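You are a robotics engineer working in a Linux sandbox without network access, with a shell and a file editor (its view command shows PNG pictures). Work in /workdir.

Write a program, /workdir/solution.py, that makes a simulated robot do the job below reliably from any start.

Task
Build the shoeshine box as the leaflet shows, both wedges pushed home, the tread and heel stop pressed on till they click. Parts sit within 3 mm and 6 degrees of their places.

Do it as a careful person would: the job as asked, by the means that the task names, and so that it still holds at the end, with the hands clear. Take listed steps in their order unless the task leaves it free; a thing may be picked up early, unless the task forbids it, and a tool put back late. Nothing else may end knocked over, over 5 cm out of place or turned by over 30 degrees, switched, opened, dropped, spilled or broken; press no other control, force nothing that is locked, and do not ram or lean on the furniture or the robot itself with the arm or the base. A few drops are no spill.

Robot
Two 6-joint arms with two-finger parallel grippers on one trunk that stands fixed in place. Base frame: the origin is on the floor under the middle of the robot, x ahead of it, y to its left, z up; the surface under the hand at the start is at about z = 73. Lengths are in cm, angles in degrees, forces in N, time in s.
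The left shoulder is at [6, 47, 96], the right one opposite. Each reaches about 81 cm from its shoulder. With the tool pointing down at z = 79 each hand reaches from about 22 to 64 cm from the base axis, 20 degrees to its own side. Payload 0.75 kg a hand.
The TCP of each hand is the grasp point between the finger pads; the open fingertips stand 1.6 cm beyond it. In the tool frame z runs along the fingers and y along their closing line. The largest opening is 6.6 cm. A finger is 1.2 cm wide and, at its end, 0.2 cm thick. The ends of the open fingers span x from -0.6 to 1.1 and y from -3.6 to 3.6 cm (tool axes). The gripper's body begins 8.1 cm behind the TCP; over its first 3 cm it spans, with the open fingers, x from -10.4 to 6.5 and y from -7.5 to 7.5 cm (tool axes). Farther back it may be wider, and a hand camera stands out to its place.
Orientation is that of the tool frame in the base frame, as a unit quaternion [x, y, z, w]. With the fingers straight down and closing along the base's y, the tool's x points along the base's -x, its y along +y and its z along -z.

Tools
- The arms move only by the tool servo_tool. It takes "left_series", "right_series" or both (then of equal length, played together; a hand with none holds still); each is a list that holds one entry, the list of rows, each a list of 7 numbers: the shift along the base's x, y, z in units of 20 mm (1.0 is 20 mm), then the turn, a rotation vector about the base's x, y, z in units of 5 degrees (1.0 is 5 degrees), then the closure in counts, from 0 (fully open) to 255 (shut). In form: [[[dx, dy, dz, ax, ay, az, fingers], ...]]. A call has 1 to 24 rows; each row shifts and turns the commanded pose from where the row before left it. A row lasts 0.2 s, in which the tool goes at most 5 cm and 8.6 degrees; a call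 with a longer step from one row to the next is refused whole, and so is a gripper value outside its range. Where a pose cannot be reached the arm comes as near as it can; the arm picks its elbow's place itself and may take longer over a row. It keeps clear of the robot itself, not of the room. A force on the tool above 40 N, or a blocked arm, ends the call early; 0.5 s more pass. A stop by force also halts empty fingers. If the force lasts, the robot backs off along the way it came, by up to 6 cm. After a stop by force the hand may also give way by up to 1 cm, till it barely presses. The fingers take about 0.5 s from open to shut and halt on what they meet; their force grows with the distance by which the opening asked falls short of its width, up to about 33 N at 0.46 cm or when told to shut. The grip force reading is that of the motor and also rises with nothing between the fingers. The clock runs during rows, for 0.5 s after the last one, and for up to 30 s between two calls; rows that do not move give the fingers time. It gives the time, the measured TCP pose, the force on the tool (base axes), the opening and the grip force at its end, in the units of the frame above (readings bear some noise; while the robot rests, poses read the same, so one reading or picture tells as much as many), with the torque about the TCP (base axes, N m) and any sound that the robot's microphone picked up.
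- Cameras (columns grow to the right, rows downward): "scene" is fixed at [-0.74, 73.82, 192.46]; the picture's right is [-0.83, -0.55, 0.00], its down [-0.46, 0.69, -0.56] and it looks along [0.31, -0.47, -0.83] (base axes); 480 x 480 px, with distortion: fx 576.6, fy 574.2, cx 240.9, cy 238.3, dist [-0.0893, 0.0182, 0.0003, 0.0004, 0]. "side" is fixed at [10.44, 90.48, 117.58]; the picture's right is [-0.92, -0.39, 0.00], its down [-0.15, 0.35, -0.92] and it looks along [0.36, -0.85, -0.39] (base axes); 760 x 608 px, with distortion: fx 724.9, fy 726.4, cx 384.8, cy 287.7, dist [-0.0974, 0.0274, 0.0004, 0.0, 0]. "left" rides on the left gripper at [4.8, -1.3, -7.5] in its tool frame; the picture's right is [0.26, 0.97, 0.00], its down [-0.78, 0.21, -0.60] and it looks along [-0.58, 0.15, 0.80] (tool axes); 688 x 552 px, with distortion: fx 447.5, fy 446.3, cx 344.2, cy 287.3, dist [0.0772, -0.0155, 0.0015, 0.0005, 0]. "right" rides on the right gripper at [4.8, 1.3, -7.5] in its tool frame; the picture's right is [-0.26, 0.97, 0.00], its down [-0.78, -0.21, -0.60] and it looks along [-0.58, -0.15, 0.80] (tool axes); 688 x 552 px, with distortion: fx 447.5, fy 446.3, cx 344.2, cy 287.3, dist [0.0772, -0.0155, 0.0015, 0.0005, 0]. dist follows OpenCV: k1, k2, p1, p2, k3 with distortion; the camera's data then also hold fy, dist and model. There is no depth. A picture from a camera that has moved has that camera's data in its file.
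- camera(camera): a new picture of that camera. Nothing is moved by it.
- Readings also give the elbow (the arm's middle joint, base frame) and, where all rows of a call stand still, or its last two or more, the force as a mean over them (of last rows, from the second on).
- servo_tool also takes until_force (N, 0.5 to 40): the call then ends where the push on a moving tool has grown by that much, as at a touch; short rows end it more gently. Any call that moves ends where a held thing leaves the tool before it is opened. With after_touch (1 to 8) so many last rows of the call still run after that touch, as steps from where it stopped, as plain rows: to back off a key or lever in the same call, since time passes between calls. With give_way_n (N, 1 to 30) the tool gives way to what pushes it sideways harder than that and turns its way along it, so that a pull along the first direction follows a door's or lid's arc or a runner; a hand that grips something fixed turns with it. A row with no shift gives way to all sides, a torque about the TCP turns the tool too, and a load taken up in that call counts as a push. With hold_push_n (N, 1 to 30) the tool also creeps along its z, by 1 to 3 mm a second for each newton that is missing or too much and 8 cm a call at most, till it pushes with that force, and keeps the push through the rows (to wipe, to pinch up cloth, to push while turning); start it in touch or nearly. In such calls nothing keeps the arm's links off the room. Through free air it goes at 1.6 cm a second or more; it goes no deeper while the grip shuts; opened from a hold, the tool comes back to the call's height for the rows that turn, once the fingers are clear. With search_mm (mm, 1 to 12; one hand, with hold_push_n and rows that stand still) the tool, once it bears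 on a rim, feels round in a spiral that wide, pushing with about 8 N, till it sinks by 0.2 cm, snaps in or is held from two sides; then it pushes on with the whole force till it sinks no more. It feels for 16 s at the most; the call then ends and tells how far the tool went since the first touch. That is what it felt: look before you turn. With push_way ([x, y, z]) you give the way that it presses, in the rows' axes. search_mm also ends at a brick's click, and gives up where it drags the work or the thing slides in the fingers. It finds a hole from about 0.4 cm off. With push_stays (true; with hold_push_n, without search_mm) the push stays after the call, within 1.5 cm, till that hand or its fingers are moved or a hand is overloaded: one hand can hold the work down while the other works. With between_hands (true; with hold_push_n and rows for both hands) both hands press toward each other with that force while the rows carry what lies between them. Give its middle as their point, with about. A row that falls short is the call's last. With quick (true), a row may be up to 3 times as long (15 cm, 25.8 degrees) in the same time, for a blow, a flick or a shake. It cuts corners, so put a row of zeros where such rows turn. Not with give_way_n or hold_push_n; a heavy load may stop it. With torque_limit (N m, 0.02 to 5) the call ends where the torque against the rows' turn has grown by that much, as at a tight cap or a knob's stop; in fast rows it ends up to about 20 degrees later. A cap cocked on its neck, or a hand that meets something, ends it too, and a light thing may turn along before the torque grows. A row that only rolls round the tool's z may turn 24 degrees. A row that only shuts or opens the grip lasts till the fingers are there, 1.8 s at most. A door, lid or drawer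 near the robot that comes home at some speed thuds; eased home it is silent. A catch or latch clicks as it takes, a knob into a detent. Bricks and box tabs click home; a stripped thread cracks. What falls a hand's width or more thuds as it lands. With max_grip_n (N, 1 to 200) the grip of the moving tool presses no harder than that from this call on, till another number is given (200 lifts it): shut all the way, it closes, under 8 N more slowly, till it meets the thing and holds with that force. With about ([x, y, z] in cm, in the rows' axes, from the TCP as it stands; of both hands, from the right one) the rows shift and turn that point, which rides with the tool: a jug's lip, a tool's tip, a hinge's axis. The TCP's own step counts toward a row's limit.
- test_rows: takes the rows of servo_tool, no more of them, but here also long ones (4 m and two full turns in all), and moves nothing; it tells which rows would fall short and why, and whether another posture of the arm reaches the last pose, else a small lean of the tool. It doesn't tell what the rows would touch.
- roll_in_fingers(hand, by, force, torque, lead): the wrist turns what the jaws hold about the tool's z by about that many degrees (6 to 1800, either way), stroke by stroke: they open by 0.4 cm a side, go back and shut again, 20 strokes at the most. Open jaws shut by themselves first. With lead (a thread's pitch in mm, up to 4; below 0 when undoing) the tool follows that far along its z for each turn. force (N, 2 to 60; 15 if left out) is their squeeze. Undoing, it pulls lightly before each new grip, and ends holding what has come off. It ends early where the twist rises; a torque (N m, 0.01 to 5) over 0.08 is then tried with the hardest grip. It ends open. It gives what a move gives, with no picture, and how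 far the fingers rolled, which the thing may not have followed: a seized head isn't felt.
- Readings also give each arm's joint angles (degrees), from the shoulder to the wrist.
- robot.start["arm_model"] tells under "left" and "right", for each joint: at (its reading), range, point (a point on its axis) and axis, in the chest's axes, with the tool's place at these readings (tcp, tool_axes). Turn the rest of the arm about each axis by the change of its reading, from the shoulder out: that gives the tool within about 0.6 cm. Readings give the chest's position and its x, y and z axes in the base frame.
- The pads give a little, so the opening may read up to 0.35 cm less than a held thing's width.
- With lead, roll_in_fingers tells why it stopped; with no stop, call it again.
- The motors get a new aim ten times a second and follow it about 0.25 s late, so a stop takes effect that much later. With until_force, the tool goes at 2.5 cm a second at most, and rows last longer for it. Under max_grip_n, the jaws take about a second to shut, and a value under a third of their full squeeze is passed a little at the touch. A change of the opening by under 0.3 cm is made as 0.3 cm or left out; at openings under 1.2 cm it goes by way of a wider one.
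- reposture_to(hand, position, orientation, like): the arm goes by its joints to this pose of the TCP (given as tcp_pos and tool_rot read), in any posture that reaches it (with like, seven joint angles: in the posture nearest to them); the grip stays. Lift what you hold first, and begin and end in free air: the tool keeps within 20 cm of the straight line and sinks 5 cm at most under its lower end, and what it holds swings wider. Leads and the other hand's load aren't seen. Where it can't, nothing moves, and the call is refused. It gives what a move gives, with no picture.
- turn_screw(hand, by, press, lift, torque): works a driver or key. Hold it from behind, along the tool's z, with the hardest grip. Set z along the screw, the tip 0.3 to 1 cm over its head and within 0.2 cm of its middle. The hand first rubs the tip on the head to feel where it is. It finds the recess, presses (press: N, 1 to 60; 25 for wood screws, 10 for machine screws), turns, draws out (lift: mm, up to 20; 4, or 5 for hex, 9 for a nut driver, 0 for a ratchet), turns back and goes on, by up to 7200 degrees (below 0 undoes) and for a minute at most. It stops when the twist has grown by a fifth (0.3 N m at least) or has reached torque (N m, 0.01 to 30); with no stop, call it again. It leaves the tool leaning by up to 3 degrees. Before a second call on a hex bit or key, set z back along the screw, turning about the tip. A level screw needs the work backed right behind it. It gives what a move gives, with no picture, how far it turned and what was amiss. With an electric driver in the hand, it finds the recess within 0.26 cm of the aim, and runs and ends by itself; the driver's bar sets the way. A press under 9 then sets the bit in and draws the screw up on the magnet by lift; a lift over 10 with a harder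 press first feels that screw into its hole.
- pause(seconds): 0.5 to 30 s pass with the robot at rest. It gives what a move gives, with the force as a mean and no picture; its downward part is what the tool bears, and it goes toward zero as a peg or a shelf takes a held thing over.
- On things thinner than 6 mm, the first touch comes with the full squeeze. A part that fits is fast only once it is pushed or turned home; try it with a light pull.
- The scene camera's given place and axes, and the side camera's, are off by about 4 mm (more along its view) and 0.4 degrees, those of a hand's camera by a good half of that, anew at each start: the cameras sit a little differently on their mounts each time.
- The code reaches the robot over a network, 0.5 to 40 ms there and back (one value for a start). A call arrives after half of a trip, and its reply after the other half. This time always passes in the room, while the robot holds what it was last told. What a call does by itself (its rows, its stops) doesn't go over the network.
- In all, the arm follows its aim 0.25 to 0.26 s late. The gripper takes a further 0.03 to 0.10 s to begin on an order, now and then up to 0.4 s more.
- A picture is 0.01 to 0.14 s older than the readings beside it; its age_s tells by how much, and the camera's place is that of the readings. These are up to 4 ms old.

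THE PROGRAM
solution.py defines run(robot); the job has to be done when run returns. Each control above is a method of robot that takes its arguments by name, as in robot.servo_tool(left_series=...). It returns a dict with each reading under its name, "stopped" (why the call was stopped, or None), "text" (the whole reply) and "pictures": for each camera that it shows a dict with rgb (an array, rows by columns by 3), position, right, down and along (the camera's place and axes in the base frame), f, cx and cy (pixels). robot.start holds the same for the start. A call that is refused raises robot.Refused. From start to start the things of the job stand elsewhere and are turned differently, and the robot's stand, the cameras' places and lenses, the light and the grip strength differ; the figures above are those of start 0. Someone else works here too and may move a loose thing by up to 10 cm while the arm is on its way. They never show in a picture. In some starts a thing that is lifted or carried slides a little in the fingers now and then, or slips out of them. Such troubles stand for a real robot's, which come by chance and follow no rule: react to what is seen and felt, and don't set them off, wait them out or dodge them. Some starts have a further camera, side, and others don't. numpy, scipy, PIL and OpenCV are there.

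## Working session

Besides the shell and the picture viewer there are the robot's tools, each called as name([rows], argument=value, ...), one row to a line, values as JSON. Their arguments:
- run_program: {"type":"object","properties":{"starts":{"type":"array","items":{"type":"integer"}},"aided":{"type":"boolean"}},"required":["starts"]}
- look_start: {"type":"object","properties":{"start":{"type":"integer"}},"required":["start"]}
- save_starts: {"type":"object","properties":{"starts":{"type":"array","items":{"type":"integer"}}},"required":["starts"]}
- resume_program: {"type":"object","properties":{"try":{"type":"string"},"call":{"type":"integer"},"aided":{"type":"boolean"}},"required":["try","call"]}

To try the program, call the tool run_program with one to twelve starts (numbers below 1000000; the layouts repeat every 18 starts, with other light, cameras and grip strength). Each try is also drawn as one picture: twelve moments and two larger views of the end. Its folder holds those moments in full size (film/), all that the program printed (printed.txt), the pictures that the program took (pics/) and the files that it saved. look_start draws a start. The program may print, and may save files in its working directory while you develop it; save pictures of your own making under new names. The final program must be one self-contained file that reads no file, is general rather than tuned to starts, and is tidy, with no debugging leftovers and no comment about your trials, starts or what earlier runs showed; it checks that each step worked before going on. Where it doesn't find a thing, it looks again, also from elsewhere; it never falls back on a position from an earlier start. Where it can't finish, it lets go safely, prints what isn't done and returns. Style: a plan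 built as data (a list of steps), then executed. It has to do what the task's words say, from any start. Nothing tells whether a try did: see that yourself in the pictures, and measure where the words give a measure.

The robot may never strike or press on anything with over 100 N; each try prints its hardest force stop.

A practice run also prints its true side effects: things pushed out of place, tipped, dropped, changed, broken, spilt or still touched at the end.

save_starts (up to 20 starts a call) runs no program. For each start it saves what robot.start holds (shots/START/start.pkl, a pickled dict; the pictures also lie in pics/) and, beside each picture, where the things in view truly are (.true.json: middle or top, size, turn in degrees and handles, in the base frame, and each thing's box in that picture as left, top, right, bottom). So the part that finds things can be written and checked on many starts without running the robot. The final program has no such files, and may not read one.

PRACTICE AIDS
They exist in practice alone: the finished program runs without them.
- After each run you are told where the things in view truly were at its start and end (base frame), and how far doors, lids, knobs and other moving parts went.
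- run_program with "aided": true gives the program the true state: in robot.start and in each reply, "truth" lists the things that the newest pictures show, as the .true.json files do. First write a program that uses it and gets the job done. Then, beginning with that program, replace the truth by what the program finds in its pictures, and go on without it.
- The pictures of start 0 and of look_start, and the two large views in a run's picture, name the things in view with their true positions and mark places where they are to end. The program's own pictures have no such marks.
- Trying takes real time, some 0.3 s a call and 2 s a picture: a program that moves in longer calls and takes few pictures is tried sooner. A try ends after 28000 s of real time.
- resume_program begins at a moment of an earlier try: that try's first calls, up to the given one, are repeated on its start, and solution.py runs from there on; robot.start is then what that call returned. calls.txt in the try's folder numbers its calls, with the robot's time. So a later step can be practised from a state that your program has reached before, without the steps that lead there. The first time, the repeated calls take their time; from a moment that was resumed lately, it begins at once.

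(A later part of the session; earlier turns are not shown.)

View /tmp/a.png

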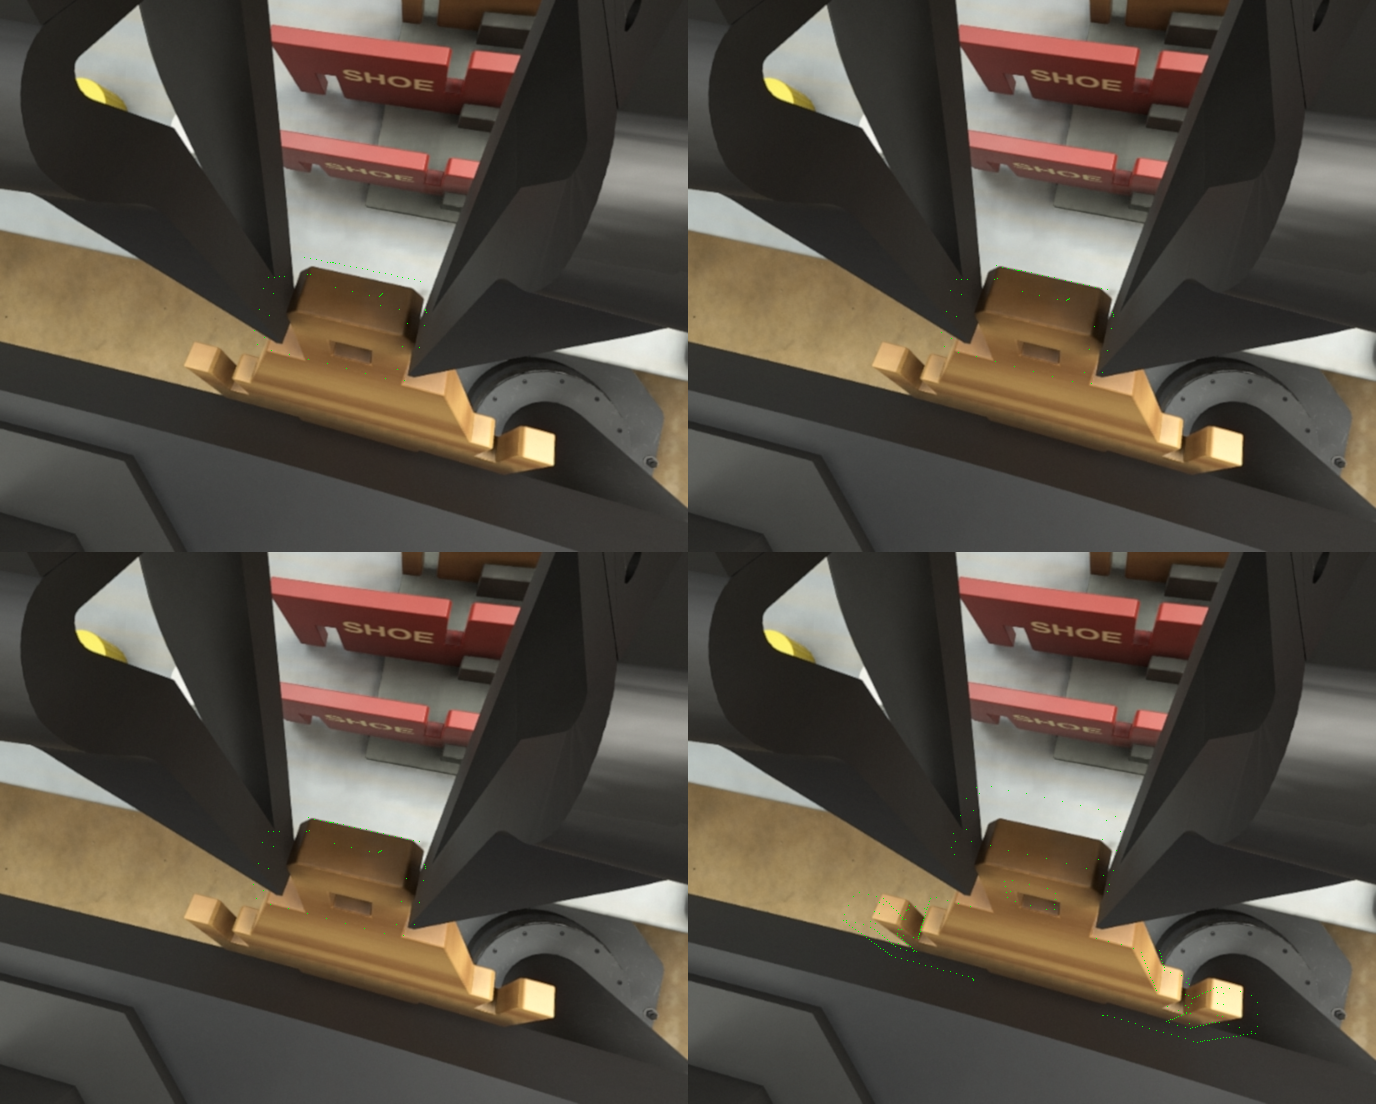

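```bash
cd /workdir && grep -n "^END" -A8 src/10_parts.py; sed -i 's/pad\[2\]-15.6/pad[2]-17.6/g; s/for ang in (30,)/for ang in (15,20,25,30)/; s/if ang==30/if ang==25/' /tmp/t7.py && timeout 300 python /tmp/t7.py
```

```text
138:END = Kind("end board", board(
139-    [(3.35, -1.2), (3.5, -1.05), (3.5, 0), (8, 0), (8, 7), *notch(6.2, 1.0, 7, -3.55), (4.75, 7),
140-     (2.75, 13.5), (1.5, 13.5), (1.5, 17.4), (1.2, 17.7)], 1.2, [oblong(1.1, 1.36, 0, 15.53)]), "tan", (0, 90), count=2)
141-SIDE = Kind("side board", board(
142-    [*notch(11.5, 1.32, 0, 3.5), (14, 0), (14, 7), *notch(3.8, 1.0, 7, -3.5)], 0.9), "red", (0, 90, 180), count=2)
143-DIVIDER = Kind("divider", board([*notch(6.2, 1.0, 0, 3.5), (8, 0), (8, 7)], 0.9), "tan", (0, 90, 180), count=2)
144-BRIDGE = Kind("bridge", [Prism(
145-    [mirrored([(15.7, -2.75), (16.5, -1.95), (16.5, 1.95), (15.7, 2.75)]), oblong(1.4, 3.15, 11.5),
146-     oblong(1.4, 3.15, -11.5), disc(1.32, 5), disc(1.32, -5)], 0, 1.4)], "brown", (0, 90), over=(0, 180))
dict_keys(['side', 'readings', 'rgb', 'matrix', 'dist', 'mount', 'drift', 'arms', 'pose'])
[[-0.8   0.01 -0.61 27.54]
 [ 0.01  1.   -0.   32.48]
 [ 0.61 -0.01 -0.8  95.33]
 [ 0.    0.    0.    1.  ]] [0.22 0.   0.8 ]
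believed [26.88 32.48 77.23]
   0   fit 1 | end board 1 43 0.54 [-0.56  0.01 -0.    0.01  1.82 -0.27]
0.5351702521259674 43.366569570803414
False 0.5903465747833252 [ 0.03 -0.    1.  ] [26.33 32.49 77.23]
   0   fit 1 | end board 1 41 0.30 [ 0.36  0.   -0.1  -0.02 -1.06 -0.08]
15 0.3017591159593174 41.44178256697716 [22.69 32.52 77.73]
   0   fit 1 | end board 1 128 0.27 [-0.18 -0.02  0.05  0.03  0.39  0.29]
20 0.27127680740354 128.12145420180775 [20.68 32.52 78.34]
   0   fit 1 | end board 1 111 0.54 [-0.43 -0.06  0.21 -0.04  2.03  0.25]
25 0.5353893624021394 111.27149364969242 [19.02 32.49 79.09]
   0   fit 1 | end board 1 104 0.19 [-0.58  0.15  0.31  0.48  1.94 -0.05]
30 0.19093728403141813 104.2258211097323 [17.5  32.72 79.9 ]
```

View /tmp/a.png

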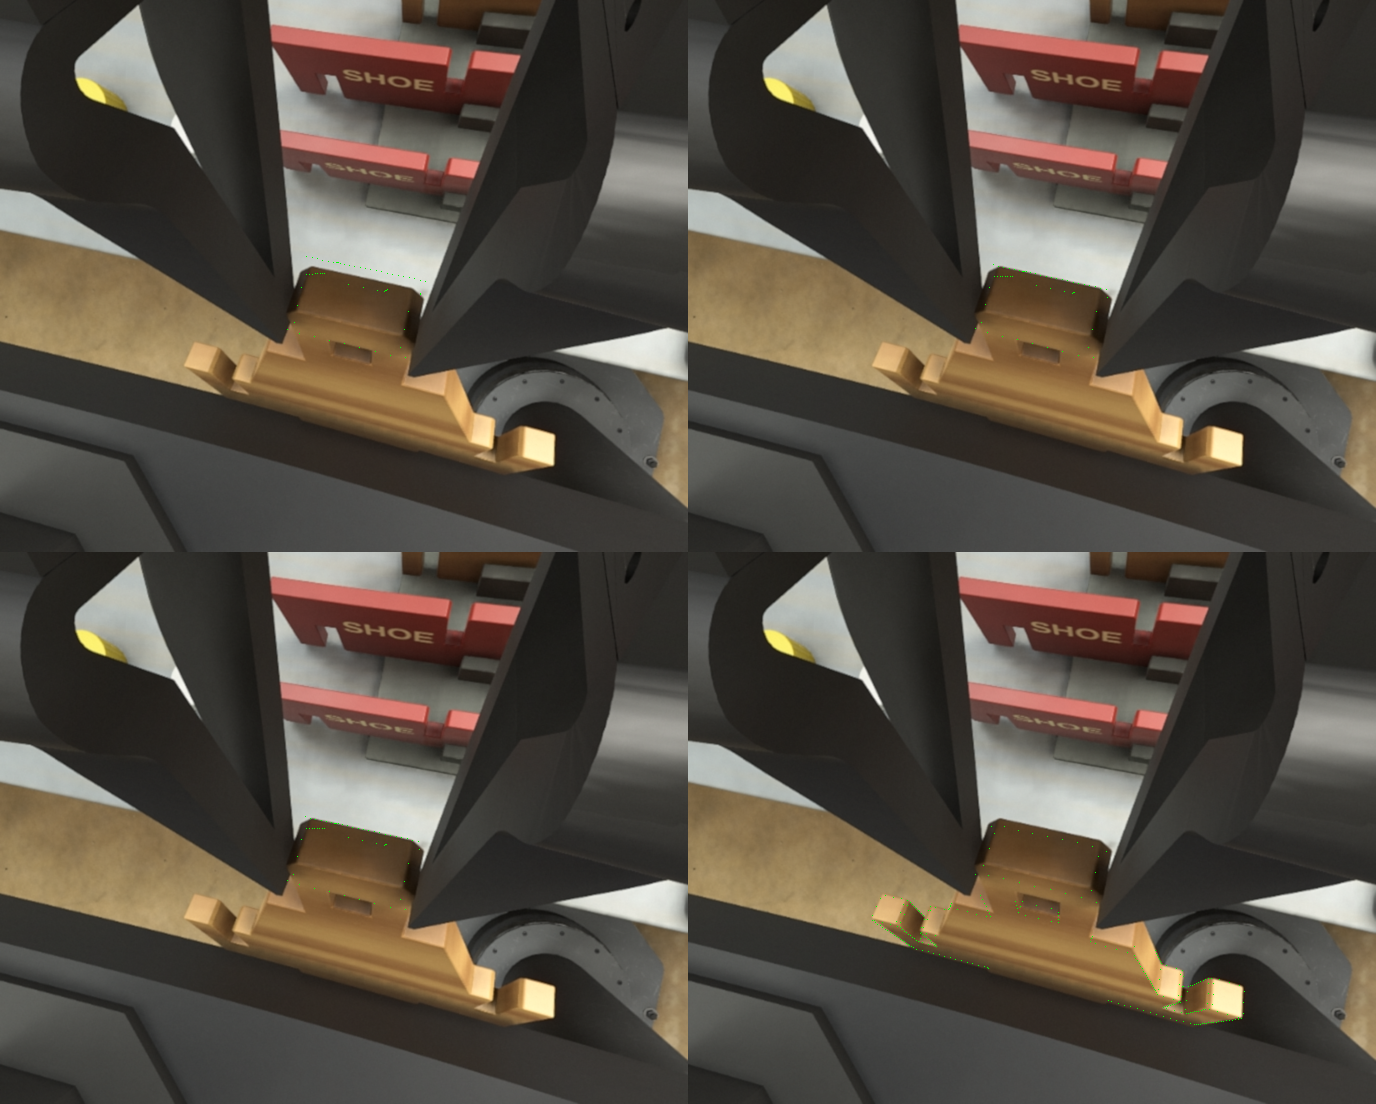

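```bash
cd /workdir && cat > /tmp/t8.py <<'E'
import glob,re,collections
S=collections.defaultdict(list); M=collections.defaultdict(list)
for f in sorted(glob.glob('/workdir/runs/03[0234]_*/out.txt')+glob.glob('/workdir/runs/02[789]_*/out.txt')):
    L=open(f).read().split('\n')
    for i,l in enumerate(L):
        if ' closed ' in l:
            for m in L[i+1:i+3]:
                g=re.search(r'fit (\d) \| ([a-z ]+) 1 (\d+) ([\d.]+) \[[^|]*$',m)
                if g and g[1]=='1': S[g[2]].append(float(g[4])); break
        if 'SLID' in l: M[l.split('SLID')[1].split()[0]].append(f.split('/')[3][:3]+f.split('start')[1][:3]+l.split('SLID')[1][:90])
for k,v in S.items(): print(k,len(v),sum(x<0.65 for x in v),sorted(v)[:12])
for k,v in M.items():
    print(k,len(v)); 
    if k=='end': print('\n'.join(v))
E
python /tmp/t8.py; grep -n "def look" -A3 src/50_workshop.py; sed -n 324,360p src/40_planning.py
```

```text
wedge 113 4 [0.55, 0.58, 0.61, 0.63, 0.65, 0.66, 0.69, 0.72, 0.75, 0.75, 0.76, 0.76]
heel stop 39 5 [0.39, 0.49, 0.53, 0.55, 0.61, 0.66, 0.66, 0.67, 0.69, 0.71, 0.71, 0.71]
tread 42 42 [0.04, 0.23, 0.29, 0.3, 0.32, 0.33, 0.33, 0.33, 0.34, 0.35, 0.35, 0.35]
bridge 17 0 [0.76, 0.81, 0.84, 0.84, 0.85, 0.85, 0.91, 0.93, 0.93, 0.93, 0.94, 0.95]
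end board 4 0 [0.65, 0.73, 0.73, 0.9]
side board 3 0 [0.79, 0.8, 0.86]
pillar 13 11 [0.49, 0.51, 0.52, 0.54, 0.55, 0.57, 0.58, 0.59, 0.6, 0.63, 0.64, 0.75]
footrest 2 1 [0.64, 0.68]
divider 3 0 [0.91, 0.91, 0.94]
footrest 4
end 8
02884/ end board 0.47 0.86 [ 0.04 -0.51 -1.06 -0.8  -0.29  0.09]
02891/ end board 0.47 0.85 [ 0.06 -0.05 -0.5   0.48 -0.46 -0.24]
02996/ end board 0.48 0.9 [-0.4  -0.62  0.21 -2.64  1.62  0.11]
02996/ end board 0.28 0.83 [ -0.06  -2.65   1.07 -11.02   0.31   0.18]
030114 end board 0.34 0.79 [ 0.02 -0.96  0.37 -4.55  0.13  0.31]
032129 end board 0.65 0.81 [ 0.14  0.03 -0.05  0.11 -0.82  0.21]
034133 end board 0.59 0.85 [ 0.01  0.   -0.02 -0.   -0.   -0.01]
034141 end board 0.24 0.84 [-0.13 -1.37  0.81 -5.54  0.76  0.05]
heel 5
bridge 2
divider 4
182:    def look(self, arm, targets, point, count, views=(), distances=(18, 24, 30), spared=()):
183-        """Adds pictures from those places that tell most about the targets near a point.
184-
185-        Room is spared for postures that the other arm is about to take.


def vantages(scene, arm, obstacle, point, distances):
    """Postures, clear of all things, from which the arm's camera sees a point between and beyond its fingers."""
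    bearings, slopes, rolls = range(0, 360, 20), (12, 27, 43, 60, 78), range(0, 360, 30)
    grid = np.array(list(itertools.product(bearings, slopes, distances, rolls)), float)
    sight = turn(Z, grid[:, 0]) @ turn(Y, 90 + grid[:, 1]) @ turn(Z, grid[:, 3])
    eye = frame(sight, point - grid[:, 2:3] * sight[..., 2])
    q = arm.solve(eye @ inverse(frame(turn(Y, -24), (4.8, 1.3 * arm.linkage.sign, -7.5))))
    cost = strain(q) + np.abs(q - arm.q).max(1) / 150
    q, cost = q.reshape(-1, 12, 6), np.nan_to_num(cost, nan=np.inf, posinf=np.inf).reshape(-1, 12)
    order = np.argsort(cost, 1)[:, :2]
    q, cost = np.take_along_axis(q, order[..., None], 1), np.take_along_axis(cost, order, 1)
    kept = cost < 4
    if kept.any():
        kept[kept] = ((scene.room(arm, q[kept], WIDEST, scene.things) > 2) & (crowding(arm, q[kept], WIDEST) == 0)
                      & (ball_gap(bulk(arm, q[kept]), obstacle) > 3.5))
    if kept.any():
        between_fingers = placed(arm.linkage.forward(q[kept]), specks(FINGER_SKIN * (1, 0, 1)))
        kept[kept] = scene.gaps(between_fingers, scene.things) > 1.5
    kept[:, 1] &= ~kept[:, 0]
    return q[kept], cost[kept]


def telling(view, thing, things, pivot):
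    """How much a view tells of a thing's pose about a pivot, as an information matrix."""
    points, ways, weight = outline(view, thing, things, 40)
    sight = points - view.eye
    pull = unit(np.cross(ways, sight)) * view.matrix[0, 0] / np.linalg.norm(sight, axis=1, keepdims=True)
    twists = np.c_[pull, np.cross(points - pivot, pull) / 6]
    weight = weight / (1 + (np.linalg.norm(points - pivot, axis=1) / 8) ** 2)
    return (twists.T * weight) @ twists / 4
```

```bash
cd /workdir && cat > /tmp/e2.py <<'E'
exec(open('/tmp/ed.py').read())
sub('50','''        """Has a hand look at the part that it holds, and says whether that has slid."""
        self.check_grip(arm)
        views, held = [self.picture(arm)], self.in_hand(arm, 0.1, 2)
        self.measure(views, [held])
        return self.has_slid(arm, views, held.support)
''','''        """Looks at a held part, with the other hand too if a long one leaves a doubt. Says whether it has slid."""
        self.check_grip(arm)
        part, other, views = arm.held, self.rig.other(arm), [self.picture(arm)]
        self.measure(views, [held := self.in_hand(arm, 0.1, 2)])
        if held.support < 0.65 and part.kind not in SMALL_KINDS and not other.held:
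            views = self.look(other, [part], part.middle, 2, views, (24, 30, 36))
            self.go(other, PARK)
            self.check_grip(arm)
            self.measure(views, [held := self.in_hand(arm, 0.1, 2)])
        return self.has_slid(arm, views, held.support)
''')
E
python /tmp/e2.py
cat > /tmp/force.py <<'E'
PATIENCE=4
del PLAN[4:]
_START=int(os.getcwd().split('start')[-1]); _state={'n':0}
if _START!=152:
    _dip=SlantedInsertion.dip
    def _bad(self):
        if not _state['n']:
            _state['n']=1; raise Trouble('test: too short')
        return _dip(self)
    SlantedInsertion.dip=_bad
    _mount=mount
    def _wrong(shop,arm,ang):
        pads=frame(place=PAD); arm.grasp=pads@frame(turn(Y,ang))@inverse(pads)@arm.grasp; arm.held.pose=arm.tool@arm.grasp
        note('WRONG BELIEF',ang)
    _stock=Workshop.take_stock
    def _stock2(self,missing):
        arm=next((a for a in self.arms if a.held),None)
        if arm and _state['n']==1 and _START%2: _wrong(self,arm,28*(1 if _START%4==1 else -1))
        _stock(self,missing)
    Workshop.take_stock=_stock2
    def mount(shop,kind,seat):
        arm=next((a for a in shop.arms if a.held),None)
        if arm and _state['n']==1:
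            _state['n']=2
            if _START%2==0: _wrong(shop,arm,25*(1 if _START%4==0 else -1))
            empty_hands(shop)
        return _mount(shop,kind,seat)
_sd=Workshop.set_down
def _sd2(self,arm,pose):
    note('SET DOWN',arm.held.kind.name,pose[:3,3],pose[:3,2]); return _sd(self,arm,pose)
Workshop.set_down=_sd2
E
python dev/build.py dev/logw.py dev/hooks.py dev/main.py /tmp/force.py && python -c "
import ast;ast.parse(open('/workdir/solution.py').read())"
```

```text
(no output)
```

run_program(starts=[152,134,136,141,139], aided=true)

```text
start 152: the program ran to its end; ended at 671 s after 279 calls; force stops 0; side effects: none; picture: runs/037_start152/film.png
truly, at the start (base frame, cm): box floor middle [58.4, 6.8, 73.8], turned 169.0 degrees; red side board middle [33.6, 27.2, 77.3], turned -90.0 degrees; red side board middle [39.0, 27.2, 77.3], turned -90.0 degrees; divider middle [44.4, 27.2, 77.3], turned -90.0 degrees; divider middle [49.8, 27.2, 77.3], turned -90.0 degrees; end board middle [55.2, 27.2, 83.2], turned -90.0 degrees; end board middle [60.6, 27.2, 83.2], turned -90.0 degrees; bridge board middle [35.1, -9.1, 73.7], turned -82.0 degrees; red wedge middle [50.6, -21.2, 73.8], turned 55.0 degrees; pillar middle [50.9, -27.4, 75.8], turned -95.0 degrees; red wedge middle [44.9, -27.7, 73.8], turned -18.0 degrees; pillar middle [57.4, -44.6, 76.1], turned -93.0 degrees; footrest middle [32.9, -40.8, 73.6], turned -67.0 degrees; brass heel stop middle [43.8, -47.6, 75.1], turned -159.0 degrees; rubber tread middle [30.7, -39.9, 75.0], turned -70.0 degrees; board stand middle [47.1, 27.2, 74.6], turned -90.0 degrees
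truly, at the end (base frame, cm): box floor middle [41.1, -2.0, 73.8], turned 92.0 degrees; red side board middle [33.6, 27.2, 77.3], turned -90.0 degrees; red side board middle [39.0, 27.2, 77.3], turned -90.0 degrees; divider middle [44.4, 27.2, 77.3], turned -90.0 degrees; divider middle [49.8, 27.2, 77.3], turned -90.0 degrees; end board middle [41.6, -13.5, 82.9], turned -178.0 degrees; end board middle [40.6, 9.5, 82.9], turned -178.0 degrees; bridge board middle [27.9, -2.1, 73.7], turned 90.0 degrees; red wedge middle [50.6, -21.2, 73.8], turned 55.0 degrees; pillar middle [50.9, -27.4, 75.8], turned -95.0 degrees; red wedge middle [44.9, -27.7, 73.8], turned -18.0 degrees; pillar middle [57.4, -44.6, 76.1], turned -93.0 degrees; footrest middle [32.9, -40.8, 73.6], turned -67.0 degrees; brass heel stop middle [43.8, -47.6, 75.1], turned -159.0 degrees; rubber tread middle [30.7, -39.9, 75.0], turned -70.0 degrees; timer knob middle [34.5, 48.0, 73.9], turned -40.0 degrees

start 134: the program ran to its end; ended at 1264 s after 497 calls; force stops 1, the hardest at 40 N; side effects: none; picture: runs/037_start134/film.png
truly, at the start (base frame, cm): box floor middle [58.4, 6.8, 73.8], turned 169.0 degrees; red side board middle [33.6, 27.2, 77.3], turned -90.0 degrees; red side board middle [39.0, 27.2, 77.3], turned -90.0 degrees; divider middle [44.4, 27.2, 77.3], turned -90.0 degrees; divider middle [49.8, 27.2, 77.3], turned -90.0 degrees; end board middle [55.2, 27.2, 83.2], turned -90.0 degrees; end board middle [60.6, 27.2, 83.2], turned -90.0 degrees; bridge board middle [35.1, -9.1, 73.7], turned -82.0 degrees; red wedge middle [50.6, -21.2, 73.8], turned 55.0 degrees; pillar middle [50.9, -27.4, 75.8], turned -95.0 degrees; red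 wedge middle [44.9, -27.7, 73.8], turned -18.0 degrees; pillar middle [57.4, -44.6, 76.1], turned -93.0 degrees; footrest middle [32.9, -40.8, 73.6], turned -67.0 degrees; brass heel stop middle [43.8, -47.6, 75.1], turned -159.0 degrees; rubber tread middle [30.7, -39.9, 75.0], turned -70.0 degrees; board stand middle [47.1, 27.2, 74.6], turned -90.0 degrees
truly, at the end (base frame, cm): box floor middle [47.3, 3.1, 73.8], turned -93.0 degrees; red side board middle [33.6, 27.2, 77.3], turned -90.0 degrees; red side board middle [39.0, 27.2, 77.3], turned -91.0 degrees; divider middle [44.4, 27.2, 77.3], turned -90.0 degrees; divider middle [49.8, 27.2, 77.3], turned -90.0 degrees; end board middle [46.7, -8.4, 82.9], turned -3.0 degrees; end board middle [48.0, 14.6, 82.9], turned 177.0 degrees; bridge board middle [27.9, -3.0, 73.7], turned 90.0 degrees; red wedge middle [28.2, -26.3, 73.8], turned -122.0 degrees; pillar middle [50.9, -27.4, 75.8], turned -95.0 degrees; red wedge middle [44.9, -27.7, 73.8], turned -18.0 degrees; pillar middle [57.4, -44.6, 76.1], turned -93.0 degrees; footrest middle [32.9, -40.8, 73.6], turned -67.0 degrees; brass heel stop middle [43.8, -47.6, 75.1], turned -159.0 degrees; rubber tread middle [30.7, -39.9, 75.0], turned -70.0 degrees; timer knob middle [34.5, 48.0, 73.9], turned -40.0 degrees

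start 136: the program ran to its end; ended at 782 s after 335 calls; force stops 0; side effects: none; picture: runs/037_start136/film.png
truly, at the start (base frame, cm): box floor middle [49.5, 2.0, 73.8], turned -90.0 degrees; red side board middle [36.1, 33.0, 77.3], turned -105.0 degrees; red side board middle [41.3, 31.6, 77.3], turned -105.0 degrees; divider middle [46.5, 30.2, 77.3], turned -105.0 degrees; divider middle [51.7, 28.8, 77.3], turned -105.0 degrees; end board middle [56.9, 27.5, 83.2], turned -105.0 degrees; end board middle [62.2, 26.1, 83.2], turned -105.0 degrees; bridge board middle [30.5, -2.2, 73.7], turned -85.0 degrees; red wedge middle [39.2, -18.7, 73.8], turned 96.0 degrees; pillar middle [61.8, -11.6, 75.8], turned 95.0 degrees; red wedge middle [54.7, -17.4, 73.8], turned 165.0 degrees; pillar middle [58.1, -32.6, 76.1], turned -85.0 degrees; footrest middle [29.8, -30.5, 73.6], turned -95.0 degrees; brass heel stop middle [40.2, -23.0, 74.1], turned -72.0 degrees; rubber tread middle [30.6, -18.7, 74.8], turned 136.0 degrees; board stand middle [49.1, 29.5, 74.6], turned -105.0 degrees
truly, at the end (base frame, cm): box floor middle [44.3, 2.0, 73.8], turned -86.0 degrees; red side board middle [36.1, 33.0, 77.3], turned -105.0 degrees; red side board middle [41.3, 31.6, 77.3], turned -105.0 degrees; divider middle [46.5, 30.2, 77.3], turned -105.0 degrees; divider middle [51.7, 28.8, 77.3], turned -105.0 degrees; end board middle [43.3, 13.4, 82.9], turned 5.0 degrees; end board middle [45.1, -9.5, 82.9], turned -176.0 degrees; bridge board middle [30.5, -2.2, 73.7], turned -85.0 degrees; red wedge middle [39.2, -18.7, 73.8], turned 96.0 degrees; pillar middle [61.8, -11.6, 75.8], turned 95.0 degrees; red wedge middle [54.7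, -17.4, 73.8], turned 165.0 degrees; pillar middle [58.1, -32.6, 76.1], turned -85.0 degrees; footrest middle [29.8, -30.5, 73.6], turned -95.0 degrees; brass heel stop middle [40.2, -23.0, 74.1], turned -72.0 degrees; rubber tread middle [30.6, -18.7, 74.8], turned 136.0 degrees; timer knob middle [34.5, 58.0, 73.9], turned -40.0 degrees

start 141: the program ran to its end; ended at 1251 s after 510 calls; force stops 0; side effects: none; picture: runs/037_start141/film.png
truly, at the start (base frame, cm): box floor middle [49.5, 7.0, 73.8], turned -90.0 degrees; red side board middle [38.1, 37.1, 77.3], turned -82.0 degrees; red side board middle [43.4, 37.8, 77.3], turned -82.0 degrees; divider middle [48.8, 38.6, 77.3], turned -82.0 degrees; divider middle [54.1, 39.3, 77.3], turned -82.0 degrees; end board middle [59.5, 40.0, 83.2], turned -82.0 degrees; end board middle [64.8, 40.8, 83.2], turned -82.0 degrees; bridge board middle [24.7, -1.0, 73.7], turned -90.0 degrees; red wedge middle [36.1, -5.1, 73.8], turned -88.0 degrees; pillar middle [49.5, -11.8, 75.8], turned -154.0 degrees; red wedge middle [33.5, -38.1, 73.8], turned 26.0 degrees; pillar middle [58.4, -34.0, 75.8], turned 9.0 degrees; footrest middle [25.1, -28.8, 73.6], turned -95.0 degrees; brass heel stop middle [46.7, -31.7, 75.1], turned 8.0 degrees; rubber tread middle [43.9, 1.4, 75.5], turned 75.0 degrees; fittings board middle [46.5, -26.0, 74.2], turned -90.0 degrees
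truly, at the end (base frame, cm): box floor middle [41.7, 1.8, 73.8], turned -86.0 degrees; red side board middle [38.1, 37.1, 77.3], turned -82.0 degrees; red side board middle [43.4, 37.8, 77.3], turned -82.0 degrees; divider middle [48.8, 38.6, 77.3], turned -82.0 degrees; divider middle [54.1, 39.3, 77.3], turned -82.0 degrees; end board middle [40.9, 13.2, 82.9], turned 4.0 degrees; end board middle [42.6, -9.7, 82.9], turned -176.0 degrees; bridge board middle [26.7, -0.8, 73.7], turned -90.0 degrees; red wedge middle [32.5, 24.6, 73.8], turned 56.0 degrees; pillar middle [32.5, -30.0, 75.8], turned -76.0 degrees; red wedge middle [33.5, -38.1, 73.8], turned 26.0 degrees; pillar middle [58.4, -34.0, 75.8], turned 9.0 degrees; footrest middle [25.1, -28.8, 73.6], turned -95.0 degrees; brass heel stop middle [46.7, -31.7, 75.1], turned 13.0 degrees; rubber tread middle [42.4, -21.4, 75.4], turned 110.0 degrees; timer knob middle [29.5, 63.0, 73.9], turned -40.0 degrees

start 139: the program ran to its end; ended at 1017 s after 424 calls; force stops 0; side effects: none; picture: runs/037_start139/film.png
truly, at the start (base frame, cm): box floor middle [60.9, 12.7, 73.8], turned 87.0 degrees; red side board middle [35.9, 41.9, 77.3], turned -95.0 degrees; red side board middle [41.2, 41.4, 77.3], turned -95.0 degrees; divider middle [46.6, 40.9, 77.3], turned -95.0 degrees; divider middle [52.0, 40.4, 77.3], turned -95.0 degrees; end board middle [57.4, 39.9, 83.2], turned -95.0 degrees; end board middle [62.7, 39.4, 83.2], turned -95.0 degrees; bridge board middle [42.8, 4.9, 73.7], turned -82.0 degrees; red wedge middle [35.4, -15.1, 73.8], turned -172.0 degrees; pillar middle [55.7, -39.3, 75.8], turned 11.0 degrees; red wedge middle [49.4, -40.9, 73.8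], turned 105.0 degrees; pillar middle [51.8, -6.9, 75.8], turned 115.0 degrees; footrest middle [39.8, -28.7, 73.6], turned 115.0 degrees; brass heel stop middle [41.3, -21.0, 74.1], turned 18.0 degrees; rubber tread middle [40.6, 6.3, 74.7], turned 136.0 degrees; board stand middle [49.3, 40.7, 74.6], turned -95.0 degrees
truly, at the end (base frame, cm): box floor middle [47.7, 2.6, 73.8], turned 94.0 degrees; red side board middle [35.1, 42.2, 77.3], turned -97.0 degrees; red side board middle [40.4, 41.5, 77.3], turned -97.0 degrees; divider middle [45.8, 40.8, 77.3], turned -97.0 degrees; divider middle [51.2, 40.2, 77.3], turned -97.0 degrees; end board middle [48.5, -8.8, 82.9], turned 4.0 degrees; end board middle [46.9, 14.1, 82.9], turned -176.0 degrees; bridge board middle [33.5, 6.7, 73.7], turned -90.0 degrees; red wedge middle [35.4, -15.1, 73.8], turned -172.0 degrees; pillar middle [55.7, -39.3, 75.8], turned 11.0 degrees; red wedge middle [49.4, -40.9, 73.8], turned 105.0 degrees; pillar middle [35.0, -38.8, 75.8], turned -173.0 degrees; footrest middle [39.8, -28.7, 73.6], turned 115.0 degrees; brass heel stop middle [41.3, -21.0, 74.1], turned 18.0 degrees; rubber tread middle [52.5, -21.4, 75.4], turned 70.0 degrees; timer knob middle [39.5, 63.0, 73.9], turned -40.0 degrees
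```

```bash
cd /workdir && for s in 134 136 141 139; do echo "=== $s"; awk '/test: too short/{f=1} f' runs/037_start$s/out.txt | grep -v "^  File\|^    \+[a-z~^]\|^Traceback\|^$\|found " | awk '/checkpoint put in the end board no. 2/{exit} 1' | cut -c1-190 | grep -v "pushed\|pecked\|mouth\|dipped\|seen " | head -42; done
```

```text
=== 134
put in the end board no. 1: test: too short
 308 Traceback (most recent call last):
    (SlantedInsertion if kind is END else Insertion)(shop, arm, seat).run()
    _state['n']=1; raise Trouble('test: too short')
<run_path>.Trouble: test: too short
 308 ==== checkpoint put in the end board no. 1 clock 831.5 cpu 250
 336    hint floor 0.78 [-0.01 -0.01 -0.  ]
 336    stock [('floor', 0.78, 343)]
 336    hint bridge 0.89 [-0.   -0.02 -0.07]
 336    hint fittings board 0.86 [ 0.   -0.01 -0.04]
 336    hint footrest 0.79 [-0.   -0.01 -0.04]
 336    hint tread 0.88 [ 0.02 -0.   -0.06]
 336    hint wedge 0.91 [ 0.    0.   -0.03]
 336    hint wedge 0.91 [-0.   -0.01 -0.02]
 336    hint pillar 0.58 [ 0.01 -0.02 -0.04]
 336    scan pillar 0.58 [ 0.01 -0.02 -0.04]
 336    scan pillar 0.58 [ 0.01 -0.02 -0.04]
 336    hint pillar 0.68 [-0.    0.02  0.  ]
 336    hint heel stop 0.7 [-0.01  0.   -0.01]
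 337   fit 1 | end board 1 69 0.86 [ 0.02 -0.03 -0.03  0.06  0.6   0.22]
 337 ==== checkpoint put in the end board no. 1 clock 894.3 cpu 297
 337 WRONG BELIEF -25
 337 SET DOWN end board [41.67 -2.21 73.86] [-0.81  0.55  0.22]
 340   fit 1 | end board 1 84 0.39 [-0.12 -0.02 -0.38  0.65  1.24 -0.14]
 345   fit 3 | end board 1 290 0.83 [-0.21  0.33 -0.94  2.44  3.16  0.64]
 358    hint end board -0.39 [-0.06  0.06  0.01]
 358    scan end board -0.32 [-0.05  0.21 -0.03]
 358    scan end board -0.32 [-0.05  0.21 -0.03]
 358    scan end board -0.32 [-0.05  0.21 -0.03]
 358    scan end board 0.83 [-0.01  0.01 -0.46]
 358    scan end board 0.83 [-0.01  0.01 -0.46]
 358  grasp right end board 15.45 1.3 [ 0.43 -0.28 -0.86] [ 0.05  0.86 -0.5 ] [ 32.04  37.76 112.03 106.56  46.39  39.33]
 363   fit 1 | end board 1 90 0.84 [ 0.09 -0.06  0.01 -0.02  0.02  0.27]
 369   at grasp [ 0.02 -0.    0.04 -0.06 -0.06 -0.14]
 370   closed 1.25 1.3 [ 0.04  0.03  0.03 -0.03  0.05 -0.15]
 381   fit 3 | floor 1 252 0.92 [-0.01  0.   -0.08 -0.02  0.05 -0.07] | end board 1 337 0.81 [-0.04 -0.01 -0.15 -0.16  0.52  0.1 ]
 381   fit 3 | floor 1 252 0.92 [ 0.01 -0.01 -0.01 -0.07  0.04 -0.04] | end board 1 338 0.80 [-0.01  0.02  0.01 -0.03  0.05 -0.06]
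 395   fit 8 | floor 1 555 0.87 [ 0.    0.   -0.   -0.02  0.03 -0.02] | end board 1 840 0.80 [ 0.    0.01 -0.02  0.12  0.02 -0.07]
 395   fit 8 | floor 1 555 0.87 [ 0.    0.    0.   -0.01  0.03 -0.  ] | end board 1 839 0.79 [-0. -0. -0. -0.  0. -0.]
 416   fit 4 | floor 1 225 0.93 [ 0.05  0.08 -0.01  0.    0.    0.19] | end board 1 482 0.81 [ 0.05 -0.31 -0.1  -0.73 -0.15  0.28]
 416   fit 4 | end board 1 474 0.80 [-0.   -0.01 -0.   -0.02 -0.    0.01]
 416  MISFIT end board [0.06 0.03 0.03 0.06 0.02 0.03] [-0.01  0.    0.12] 0.81
=== 136
put in the end board no. 1: test: too short
 140 Traceback (most recent call last):
    (SlantedInsertion if kind is END else Insertion)(shop, arm, seat).run()
    _state['n']=1; raise Trouble('test: too short')
<run_path>.Trouble: test: too short
 140 ==== checkpoint put in the end board no. 1 clock 328.5 cpu 95
 169    hint floor 0.88 [ 0.05 -0.13  0.08]
 169    stock [('floor', 0.88, 355)]
 169    hint bridge 0.92 [-0.   -0.03  0.01]
 169    hint fittings board 0.9 [-0.03 -0.01  0.03]
 169    hint footrest 0.85 [-0.   -0.01  0.02]
 169    hint tread 0.93 [-0.02 -0.02  0.01]
 169    hint wedge 0.93 [-0.03 -0.02  0.06]
 169    hint wedge 0.9 [-0.01 -0.01  0.02]
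 169    hint pillar 0.64 [-0.02 -0.01  0.02]
 169    hint pillar 0.66 [-0.01 -0.01  0.02]
 169    hint heel stop 0.82 [-0.01 -0.01 -0.02]
 170   fit 1 | end board 1 80 0.79 [ 0.1   0.04 -0.11  0.58 -0.7   0.16]
 170 ==== checkpoint put in the end board no. 1 clock 394.2 cpu 117
 170 WRONG BELIEF 25
 170 SET DOWN end board [58.75  6.41 74.2 ] [0. 0. 1.]
 173   fit 1 | end board 1 68 0.45 [-0.11 -0.15 -0.1  -0.52  0.38 -0.03]
 180   fit 3 | end board 1 283 0.14 [ 0.01 -0.03 -0.01 -0.1  -0.06 -0.04]
 180   SLID end board 0.14 0.83 [  6.58   0.06   1.46   0.45 -25.23  -0.17]
 197    hint end board 0.82 [-0.05  0.06 -0.02]
 197  grasp left end board 3.56 3.0 [ 0.71  0.01 -0.71] [ 0.05 -0.71 -0.71] [ 46.34  50.08  50.83  40.9   46.68 124.3 ]
 201   fit 1 | end board 1 124 0.90 [ 0.02  0.01 -0.01 -0.06  0.03 -0.04]
 206   at grasp [-0.06 -0.09 -0.05  0.   -0.02  0.  ]
 207   closed 2.94 3.0 [-0.03 -0.06 -0.04  0.   -0.01  0.  ]
 220   fit 3 | floor 1 252 0.82 [-0.02  0.06 -0.06  0.06 -0.1  -0.16] | end board 1 349 0.87 [ 0.06 -0.09  0.    0.1  -0.18  0.14]
 220   fit 3 | floor 1 254 0.83 [ 0.    0.01 -0.   -0.01 -0.09 -0.01] | end board 1 349 0.86 [ 0.    0.   -0.01  0.05 -0.02 -0.01]
 234   fit 8 | floor 1 724 0.82 [ 0.    0.01 -0.01 -0.04 -0.04  0.04] | end board 1 826 0.87 [ 0.    0.04 -0.    0.13 -0.01 -0.03]
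 234   fit 8 | floor 1 725 0.82 [ 0.   -0.   -0.01 -0.03 -0.02 -0.  ] | end board 1 826 0.87 [ 0.    0.    0.    0.   -0.01 -0.  ]
 251   fit 4 | floor 1 387 0.85 [ 0.    0.05 -0.01  0.02 -0.01  0.1 ] | end board 1 385 0.87 [-0.04  0.35 -0.11  1.25  0.19  0.11]
 251   fit 4 | floor 1 387 0.85 [-0.    0.    0.    0.01 -0.01  0.03] | end board 1 384 0.88 [ 0.    0.   -0.    0.01 -0.    0.  ]
 268   fit 4 | floor 1 274 0.85 [ 0.02  0.01  0.   -0.   -0.02 -0.04] | end board 1 532 0.83 [-0.06  0.09 -0.12  0.64  0.04 -0.09]
 268   fit 4 | end board 1 534 0.83 [-0.   -0.   -0.01  0.    0.02  0.01]
 268  MISFIT end board [ 0.04  0.14 -0.02  0.04  0.14 -0.03] [-0.04 -0.06 -0.  ] 0.83
=== 141
put in the end board no. 1: test: too short
 271 Traceback (most recent call last):
    (SlantedInsertion if kind is END else Insertion)(shop, arm, seat).run()
    _state['n']=1; raise Trouble('test: too short')
<run_path>.Trouble: test: too short
 271 ==== checkpoint put in the end board no. 1 clock 688.1 cpu 165
 271 WRONG BELIEF 28
 299    hint floor 0.83 [-0.03 -0.03  0.11]
 299    stock [('floor', 0.83, 376)]
 299    hint bridge 0.92 [-0.04 -0.   -0.05]
 299    hint fittings board 0.88 [-0.02 -0.02  0.04]
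 299    hint footrest 0.83 [ 0.01 -0.02  0.04]
 299    hint tread 0.94 [-0.06 -0.02  0.09]
 299    hint wedge 0.91 [-0.01  0.01 -0.  ]
 299    hint pillar 0.71 [-0.03  0.04  0.06]
 299    hint pillar 0.61 [-0.   -0.01  0.01]
 299    scan pillar 0.61 [-0.   -0.01  0.01]
 299    scan pillar 0.61 [-0.   -0.01  0.01]
 299    hint heel stop 0.7 [ 0.02  0.01 -0.04]
 300   fit 1 | end board 1 132 0.07 [-0.17 -0.04 -0.02 -0.2   0.6  -0.04]
 307   fit 3 | end board 1 342 0.10 [-0.17  0.05 -0.07  0.16  0.78 -0.15]
 307   SLID end board 0.1 0.76 [  7.33   0.39   2.7    1.59 -28.65  -0.07]
 307 ==== checkpoint put in the end board no. 1 clock 802.5 cpu 218
 307 SET DOWN end board [29.85 39.86 74.2 ] [0. 0. 1.]
 309   fit 1 | end board 1 27 0.76 [-0.05 -0.01  0.04 -0.22  0.24  0.06]
 324    hint end board 0.83 [-0.15  0.12 -0.01]
 324  grasp left end board 2.58 3.0 [-0.71 -0.   -0.71] [ 0.06 -0.7  -0.71] [ 49.91  46.46  57.93  37.77  42.55 125.65]
 326   fit 1 | end board 1 122 0.89 [-0.   -0.02 -0.   -0.    0.    0.02]
 331   at grasp [-0.05 -0.07  0.04  0.02  0.01 -0.05]
 332   closed 2.92 3.0 [-0.05 -0.08  0.04 -0.14  0.11 -0.11]
put in the end board no. 1: the left arm stopped: stopped in row 4 (left hand): the held thing left the tool; the commanded pose is now the measured one
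 335 Traceback (most recent call last):
<run_path>.Trouble: the left arm stopped: stopped in row 4 (left hand): the held thing left the tool; the commanded pose is now the measured one
 335 ==== checkpoint put in the end board no. 1 clock 862.4 cpu 223
 388    hint floor 0.88 [0.02 0.03 0.01]
 388    stock [('floor', 0.85, 761)]
 388    hint bridge 0.93 [ 0.   -0.   -0.04]
 388    hint side board 0.87 [ 0.01 -0.01  0.03]
 388    hint side board 0.86 [ 0.02 -0.01  0.  ]
 388    hint fittings board 0.87 [ 0.02  0.03 -0.02]
 388    hint end board 0.81 [-0.02 -0.02 -0.  ]
 388    hint footrest 0.85 [-0.02  0.03 -0.03]
=== 139
put in the end board no. 1: test: too short
 254 Traceback (most recent call last):
    (SlantedInsertion if kind is END else Insertion)(shop, arm, seat).run()
    _state['n']=1; raise Trouble('test: too short')
<run_path>.Trouble: test: too short
 254 ==== checkpoint put in the end board no. 1 clock 609.7 cpu 130
 254 WRONG BELIEF -28
 282    hint floor 0.84 [-0.04 -0.07  0.01]
 282    stock [('floor', 0.84, 375)]
 282    hint fittings board 0.87 [ 0.02 -0.    0.  ]
 282    hint footrest 0.69 [0.01 0.02 0.02]
 282    hint tread 0.91 [-0.03  0.04 -0.01]
 282    hint wedge 0.83 [ 0.01 -0.    0.  ]
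 282    hint wedge 0.9 [ 0.02 -0.01 -0.  ]
 282    hint pillar 0.62 [ 0.04  0.02 -0.01]
 282    scan pillar 0.65 [ 0.06  0.02 -0.06]
 282    scan pillar 0.65 [ 0.06  0.02 -0.06]
 282    hint pillar 0.59 [ 0.04  0.01 -0.03]
 282    scan pillar 0.59 [ 0.04  0.01 -0.03]
 282    scan pillar 0.61 [ 0.03  0.02 -0.08]
 282    hint heel stop 0.84 [ 0.01 -0.01  0.03]
 283   fit 1 | end board 1 85 0.11 [ 0.02  0.01 -0.05 -0.02  0.24  0.02]
 284   fit 1 | end board 1 86 0.12 [-0.01  0.02 -0.   -0.09  0.07  0.03]
 284   SLID end board 0.12 0.76 [-1.35  0.26 -8.55 -4.35 36.54  1.65]
 284 ==== checkpoint put in the end board no. 1 clock 704.3 cpu 165
 284 SET DOWN end board [53.03 25.66 74.2 ] [0. 0. 1.]
 287   fit 1 | end board 1 38 0.40 [-0.01  0.14  0.03  0.49 -0.01  0.25]
 295   fit 3 | end board 1 297 0.16 [-0.    0.05  0.06  0.21 -0.04  0.46]
 295   SLID end board 0.16 0.84 [ 0.25 -0.09  1.62  7.6  -0.73 -0.89]
 309    hint end board 0.78 [0.17 0.04 0.04]
 309  grasp left end board 4.96 3.0 [-0.01 -0.79 -0.61] [ 0.05 -0.79 -0.61] [ 42.81  54.04  47.62  49.87  46.11 110.49]
 311   fit 1 | end board 1 121 0.84 [-0.02 -0.05 -0.02  0.07 -0.05  0.01]
 315   at grasp [ 0.07 -0.01  0.06  0.08  0.18 -0.04]
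 316   closed 2.92 3.0 [ 0.08 -0.01  0.08 -0.06  0.11 -0.19]
 325   fit 3 | floor 1 333 0.77 [ 0.01  0.11 -0.    0.02 -0.12 -0.03] | end board 1 325 0.80 [ 0.03  0.04 -0.02  0.04  0.12  0.05]
 325   fit 3 | floor 1 334 0.77 [ 0.    0.01  0.01  0.03 -0.12  0.01] | end board 1 325 0.81 [ 0.    0.    0.   -0.03  0.02 -0.01]
 340   fit 8 | floor 1 901 0.80 [ 0.05 -0.05 -0.03 -0.    0.   -0.11] | end board 1 840 0.82 [ 0.04  0.04 -0.01  0.07 -0.08 -0.06]
 340   fit 8 | floor 1 901 0.80 [ 0.01 -0.01 -0.01 -0.01 -0.   -0.04] | end board 1 843 0.82 [ 0.   -0.   -0.    0.   -0.   -0.01]
 357   fit 4 | floor 1 265 0.87 [ 0.07  0.05 -0.02  0.02  0.   -0.  ] | end board 1 496 0.78 [ 0.07  0.02  0.01  0.35 -0.41  0.4 ]
 357   fit 4 | end board 1 494 0.79 [-0.01 -0.   -0.   -0.01  0.02  0.02]
 357  MISFIT end board [0.09 0.08 0.08 0.09 0.09 0.1 ] [-0.    0.19 -0.13] 0.78
```

```bash
cd /workdir && grep -v "^  File\|^    \+[a-z~^]\|^Traceback\|^$\|found " runs/037_start134/out.txt | grep -n -i "site\|drag\|stopped\|trouble\|checkpoint\|SET DOWN\|aside\|heard\|: the \|: some\|: no " | cut -c1-220 | head -50; echo; grep -i "site\| drag\|SET DOWN" runs/037_start152/out.txt | cut -c1-200; echo;  grep -i "site\| drag" runs/032_start134/out.txt | cut -c1-200
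```

```text
1:   0 ==== checkpoint find the kit clock 0.0 cpu 1
2:  56 ==== checkpoint lay the floor ready clock 108.6 cpu 76
4:  65 site 30.56 [42.3 -3. ] 86.0 from [58.45  6.78] -11.03 to 86.0 True
5:  65 move aside wedge [ 50.5  -21.28  73.83]
12:  83 SET DOWN wedge [ 28.13 -26.26  73.  ] [0. 0. 1.]
15:  97 site 30.56 [42.3 -3. ] 86.0 from [58.45  6.78] -11.03 to 86.0 True
16:  97 move aside bridge [35.06 -9.06 73.69]
35: 135 SET DOWN bridge [27.8 -3.  73. ] [0. 0. 1.]
38: 154 site 26.56 [42.3 -3. ] 86.0 from [58.45  6.78] -11.03 to 86.0 False
39: 154  drag right 9.62 13 [ 0.27  0.46 -0.85 44.99  6.76 75.16]
43:lay the floor ready: the right arm stopped: stopped in row 15 (right hand): the force on the tool passed its limit at 40 N (the readings are from after the stop); the commanded pose is now the measured one
45:<run_path>.Trouble: the right arm stopped: stopped in row 15 (right hand): the force on the tool passed its limit at 40 N (the readings are from after the stop); the commanded pose is now the measured one
46: 172 ==== checkpoint lay the floor ready clock 489.7 cpu 158
66: 225 ==== checkpoint lay the floor ready clock 596.6 cpu 234
71: 234 site 20.28 [47.3  3. ] 86.0 from [44.34 -0.06] 76.86 to 86.0 False
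72: 234  drag right 0.27 13 [  0.25  -0.06  -0.97  40.97 -12.69  75.48]
77: 259 site 16.79 [47.32  3.17] 86.5 from [47.32  3.17] 86.5 to 86.5 False
78: 259 ==== checkpoint put in the end board no. 1 clock 712.1 cpu 241
94:    _state['n']=1; raise Trouble('test: too short')
95:<run_path>.Trouble: test: too short
96: 308 ==== checkpoint put in the end board no. 1 clock 831.5 cpu 250
111: 337 ==== checkpoint put in the end board no. 1 clock 894.3 cpu 297
113: 337 SET DOWN end board [41.67 -2.21 73.86] [-0.81  0.55  0.22]
142: 416 ==== checkpoint put in the end board no. 2 clock 1091.1 cpu 310
168: 494 ==== checkpoint end clock 1249.3 cpu 321

  65 site 26.56 [41.3 -2. ] 96.0 from [58.48  6.79] -11.08 to -84.0 True
  86 SET DOWN bridge [27.8 -2.  73. ] [0. 0. 1.]
 100 site 22.56 [41.3 -2. ] 96.0 from [58.48  6.79] -11.08 to -84.0 False
 100  drag left 9.38 13 [-0.25 -0.22 -0.94 46.19 11.23 75.38]
 127 site 10.33 [41.3 -2. ] 91.0 from [45.64 -2.12] -61.28 to -89.0 False
 127  drag right 0.35 13 [  0.23   0.13  -0.96  51.92 -13.59  75.45]
 152 site 4.83 [41.06 -2.  ] 92.27 from [41.06 -2.  ] -87.73 to -87.73 False

  65 site 30.57 [42.3 -3. ] 86.0 from [58.41  6.77] -11.08 to 86.0 True
  99 site 26.57 [42.3 -3. ] 86.0 from [58.41  6.77] -11.08 to 86.0 False
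  99  drag right 9.63 13 [ 0.27  0.46 -0.85 44.95  6.76 75.12]
 123 site 9.98 [41.3 -2. ] 91.0 from [43.22 -2.85] 82.38 to 91.0 False
 123  drag right 0.0 13 [  0.     0.    -1.    41.7  -15.84  75.24]
 145 site 10.1 [42.39 -2.09] 86.73 from [42.39 -2.09] 86.73 to 86.73 False
```

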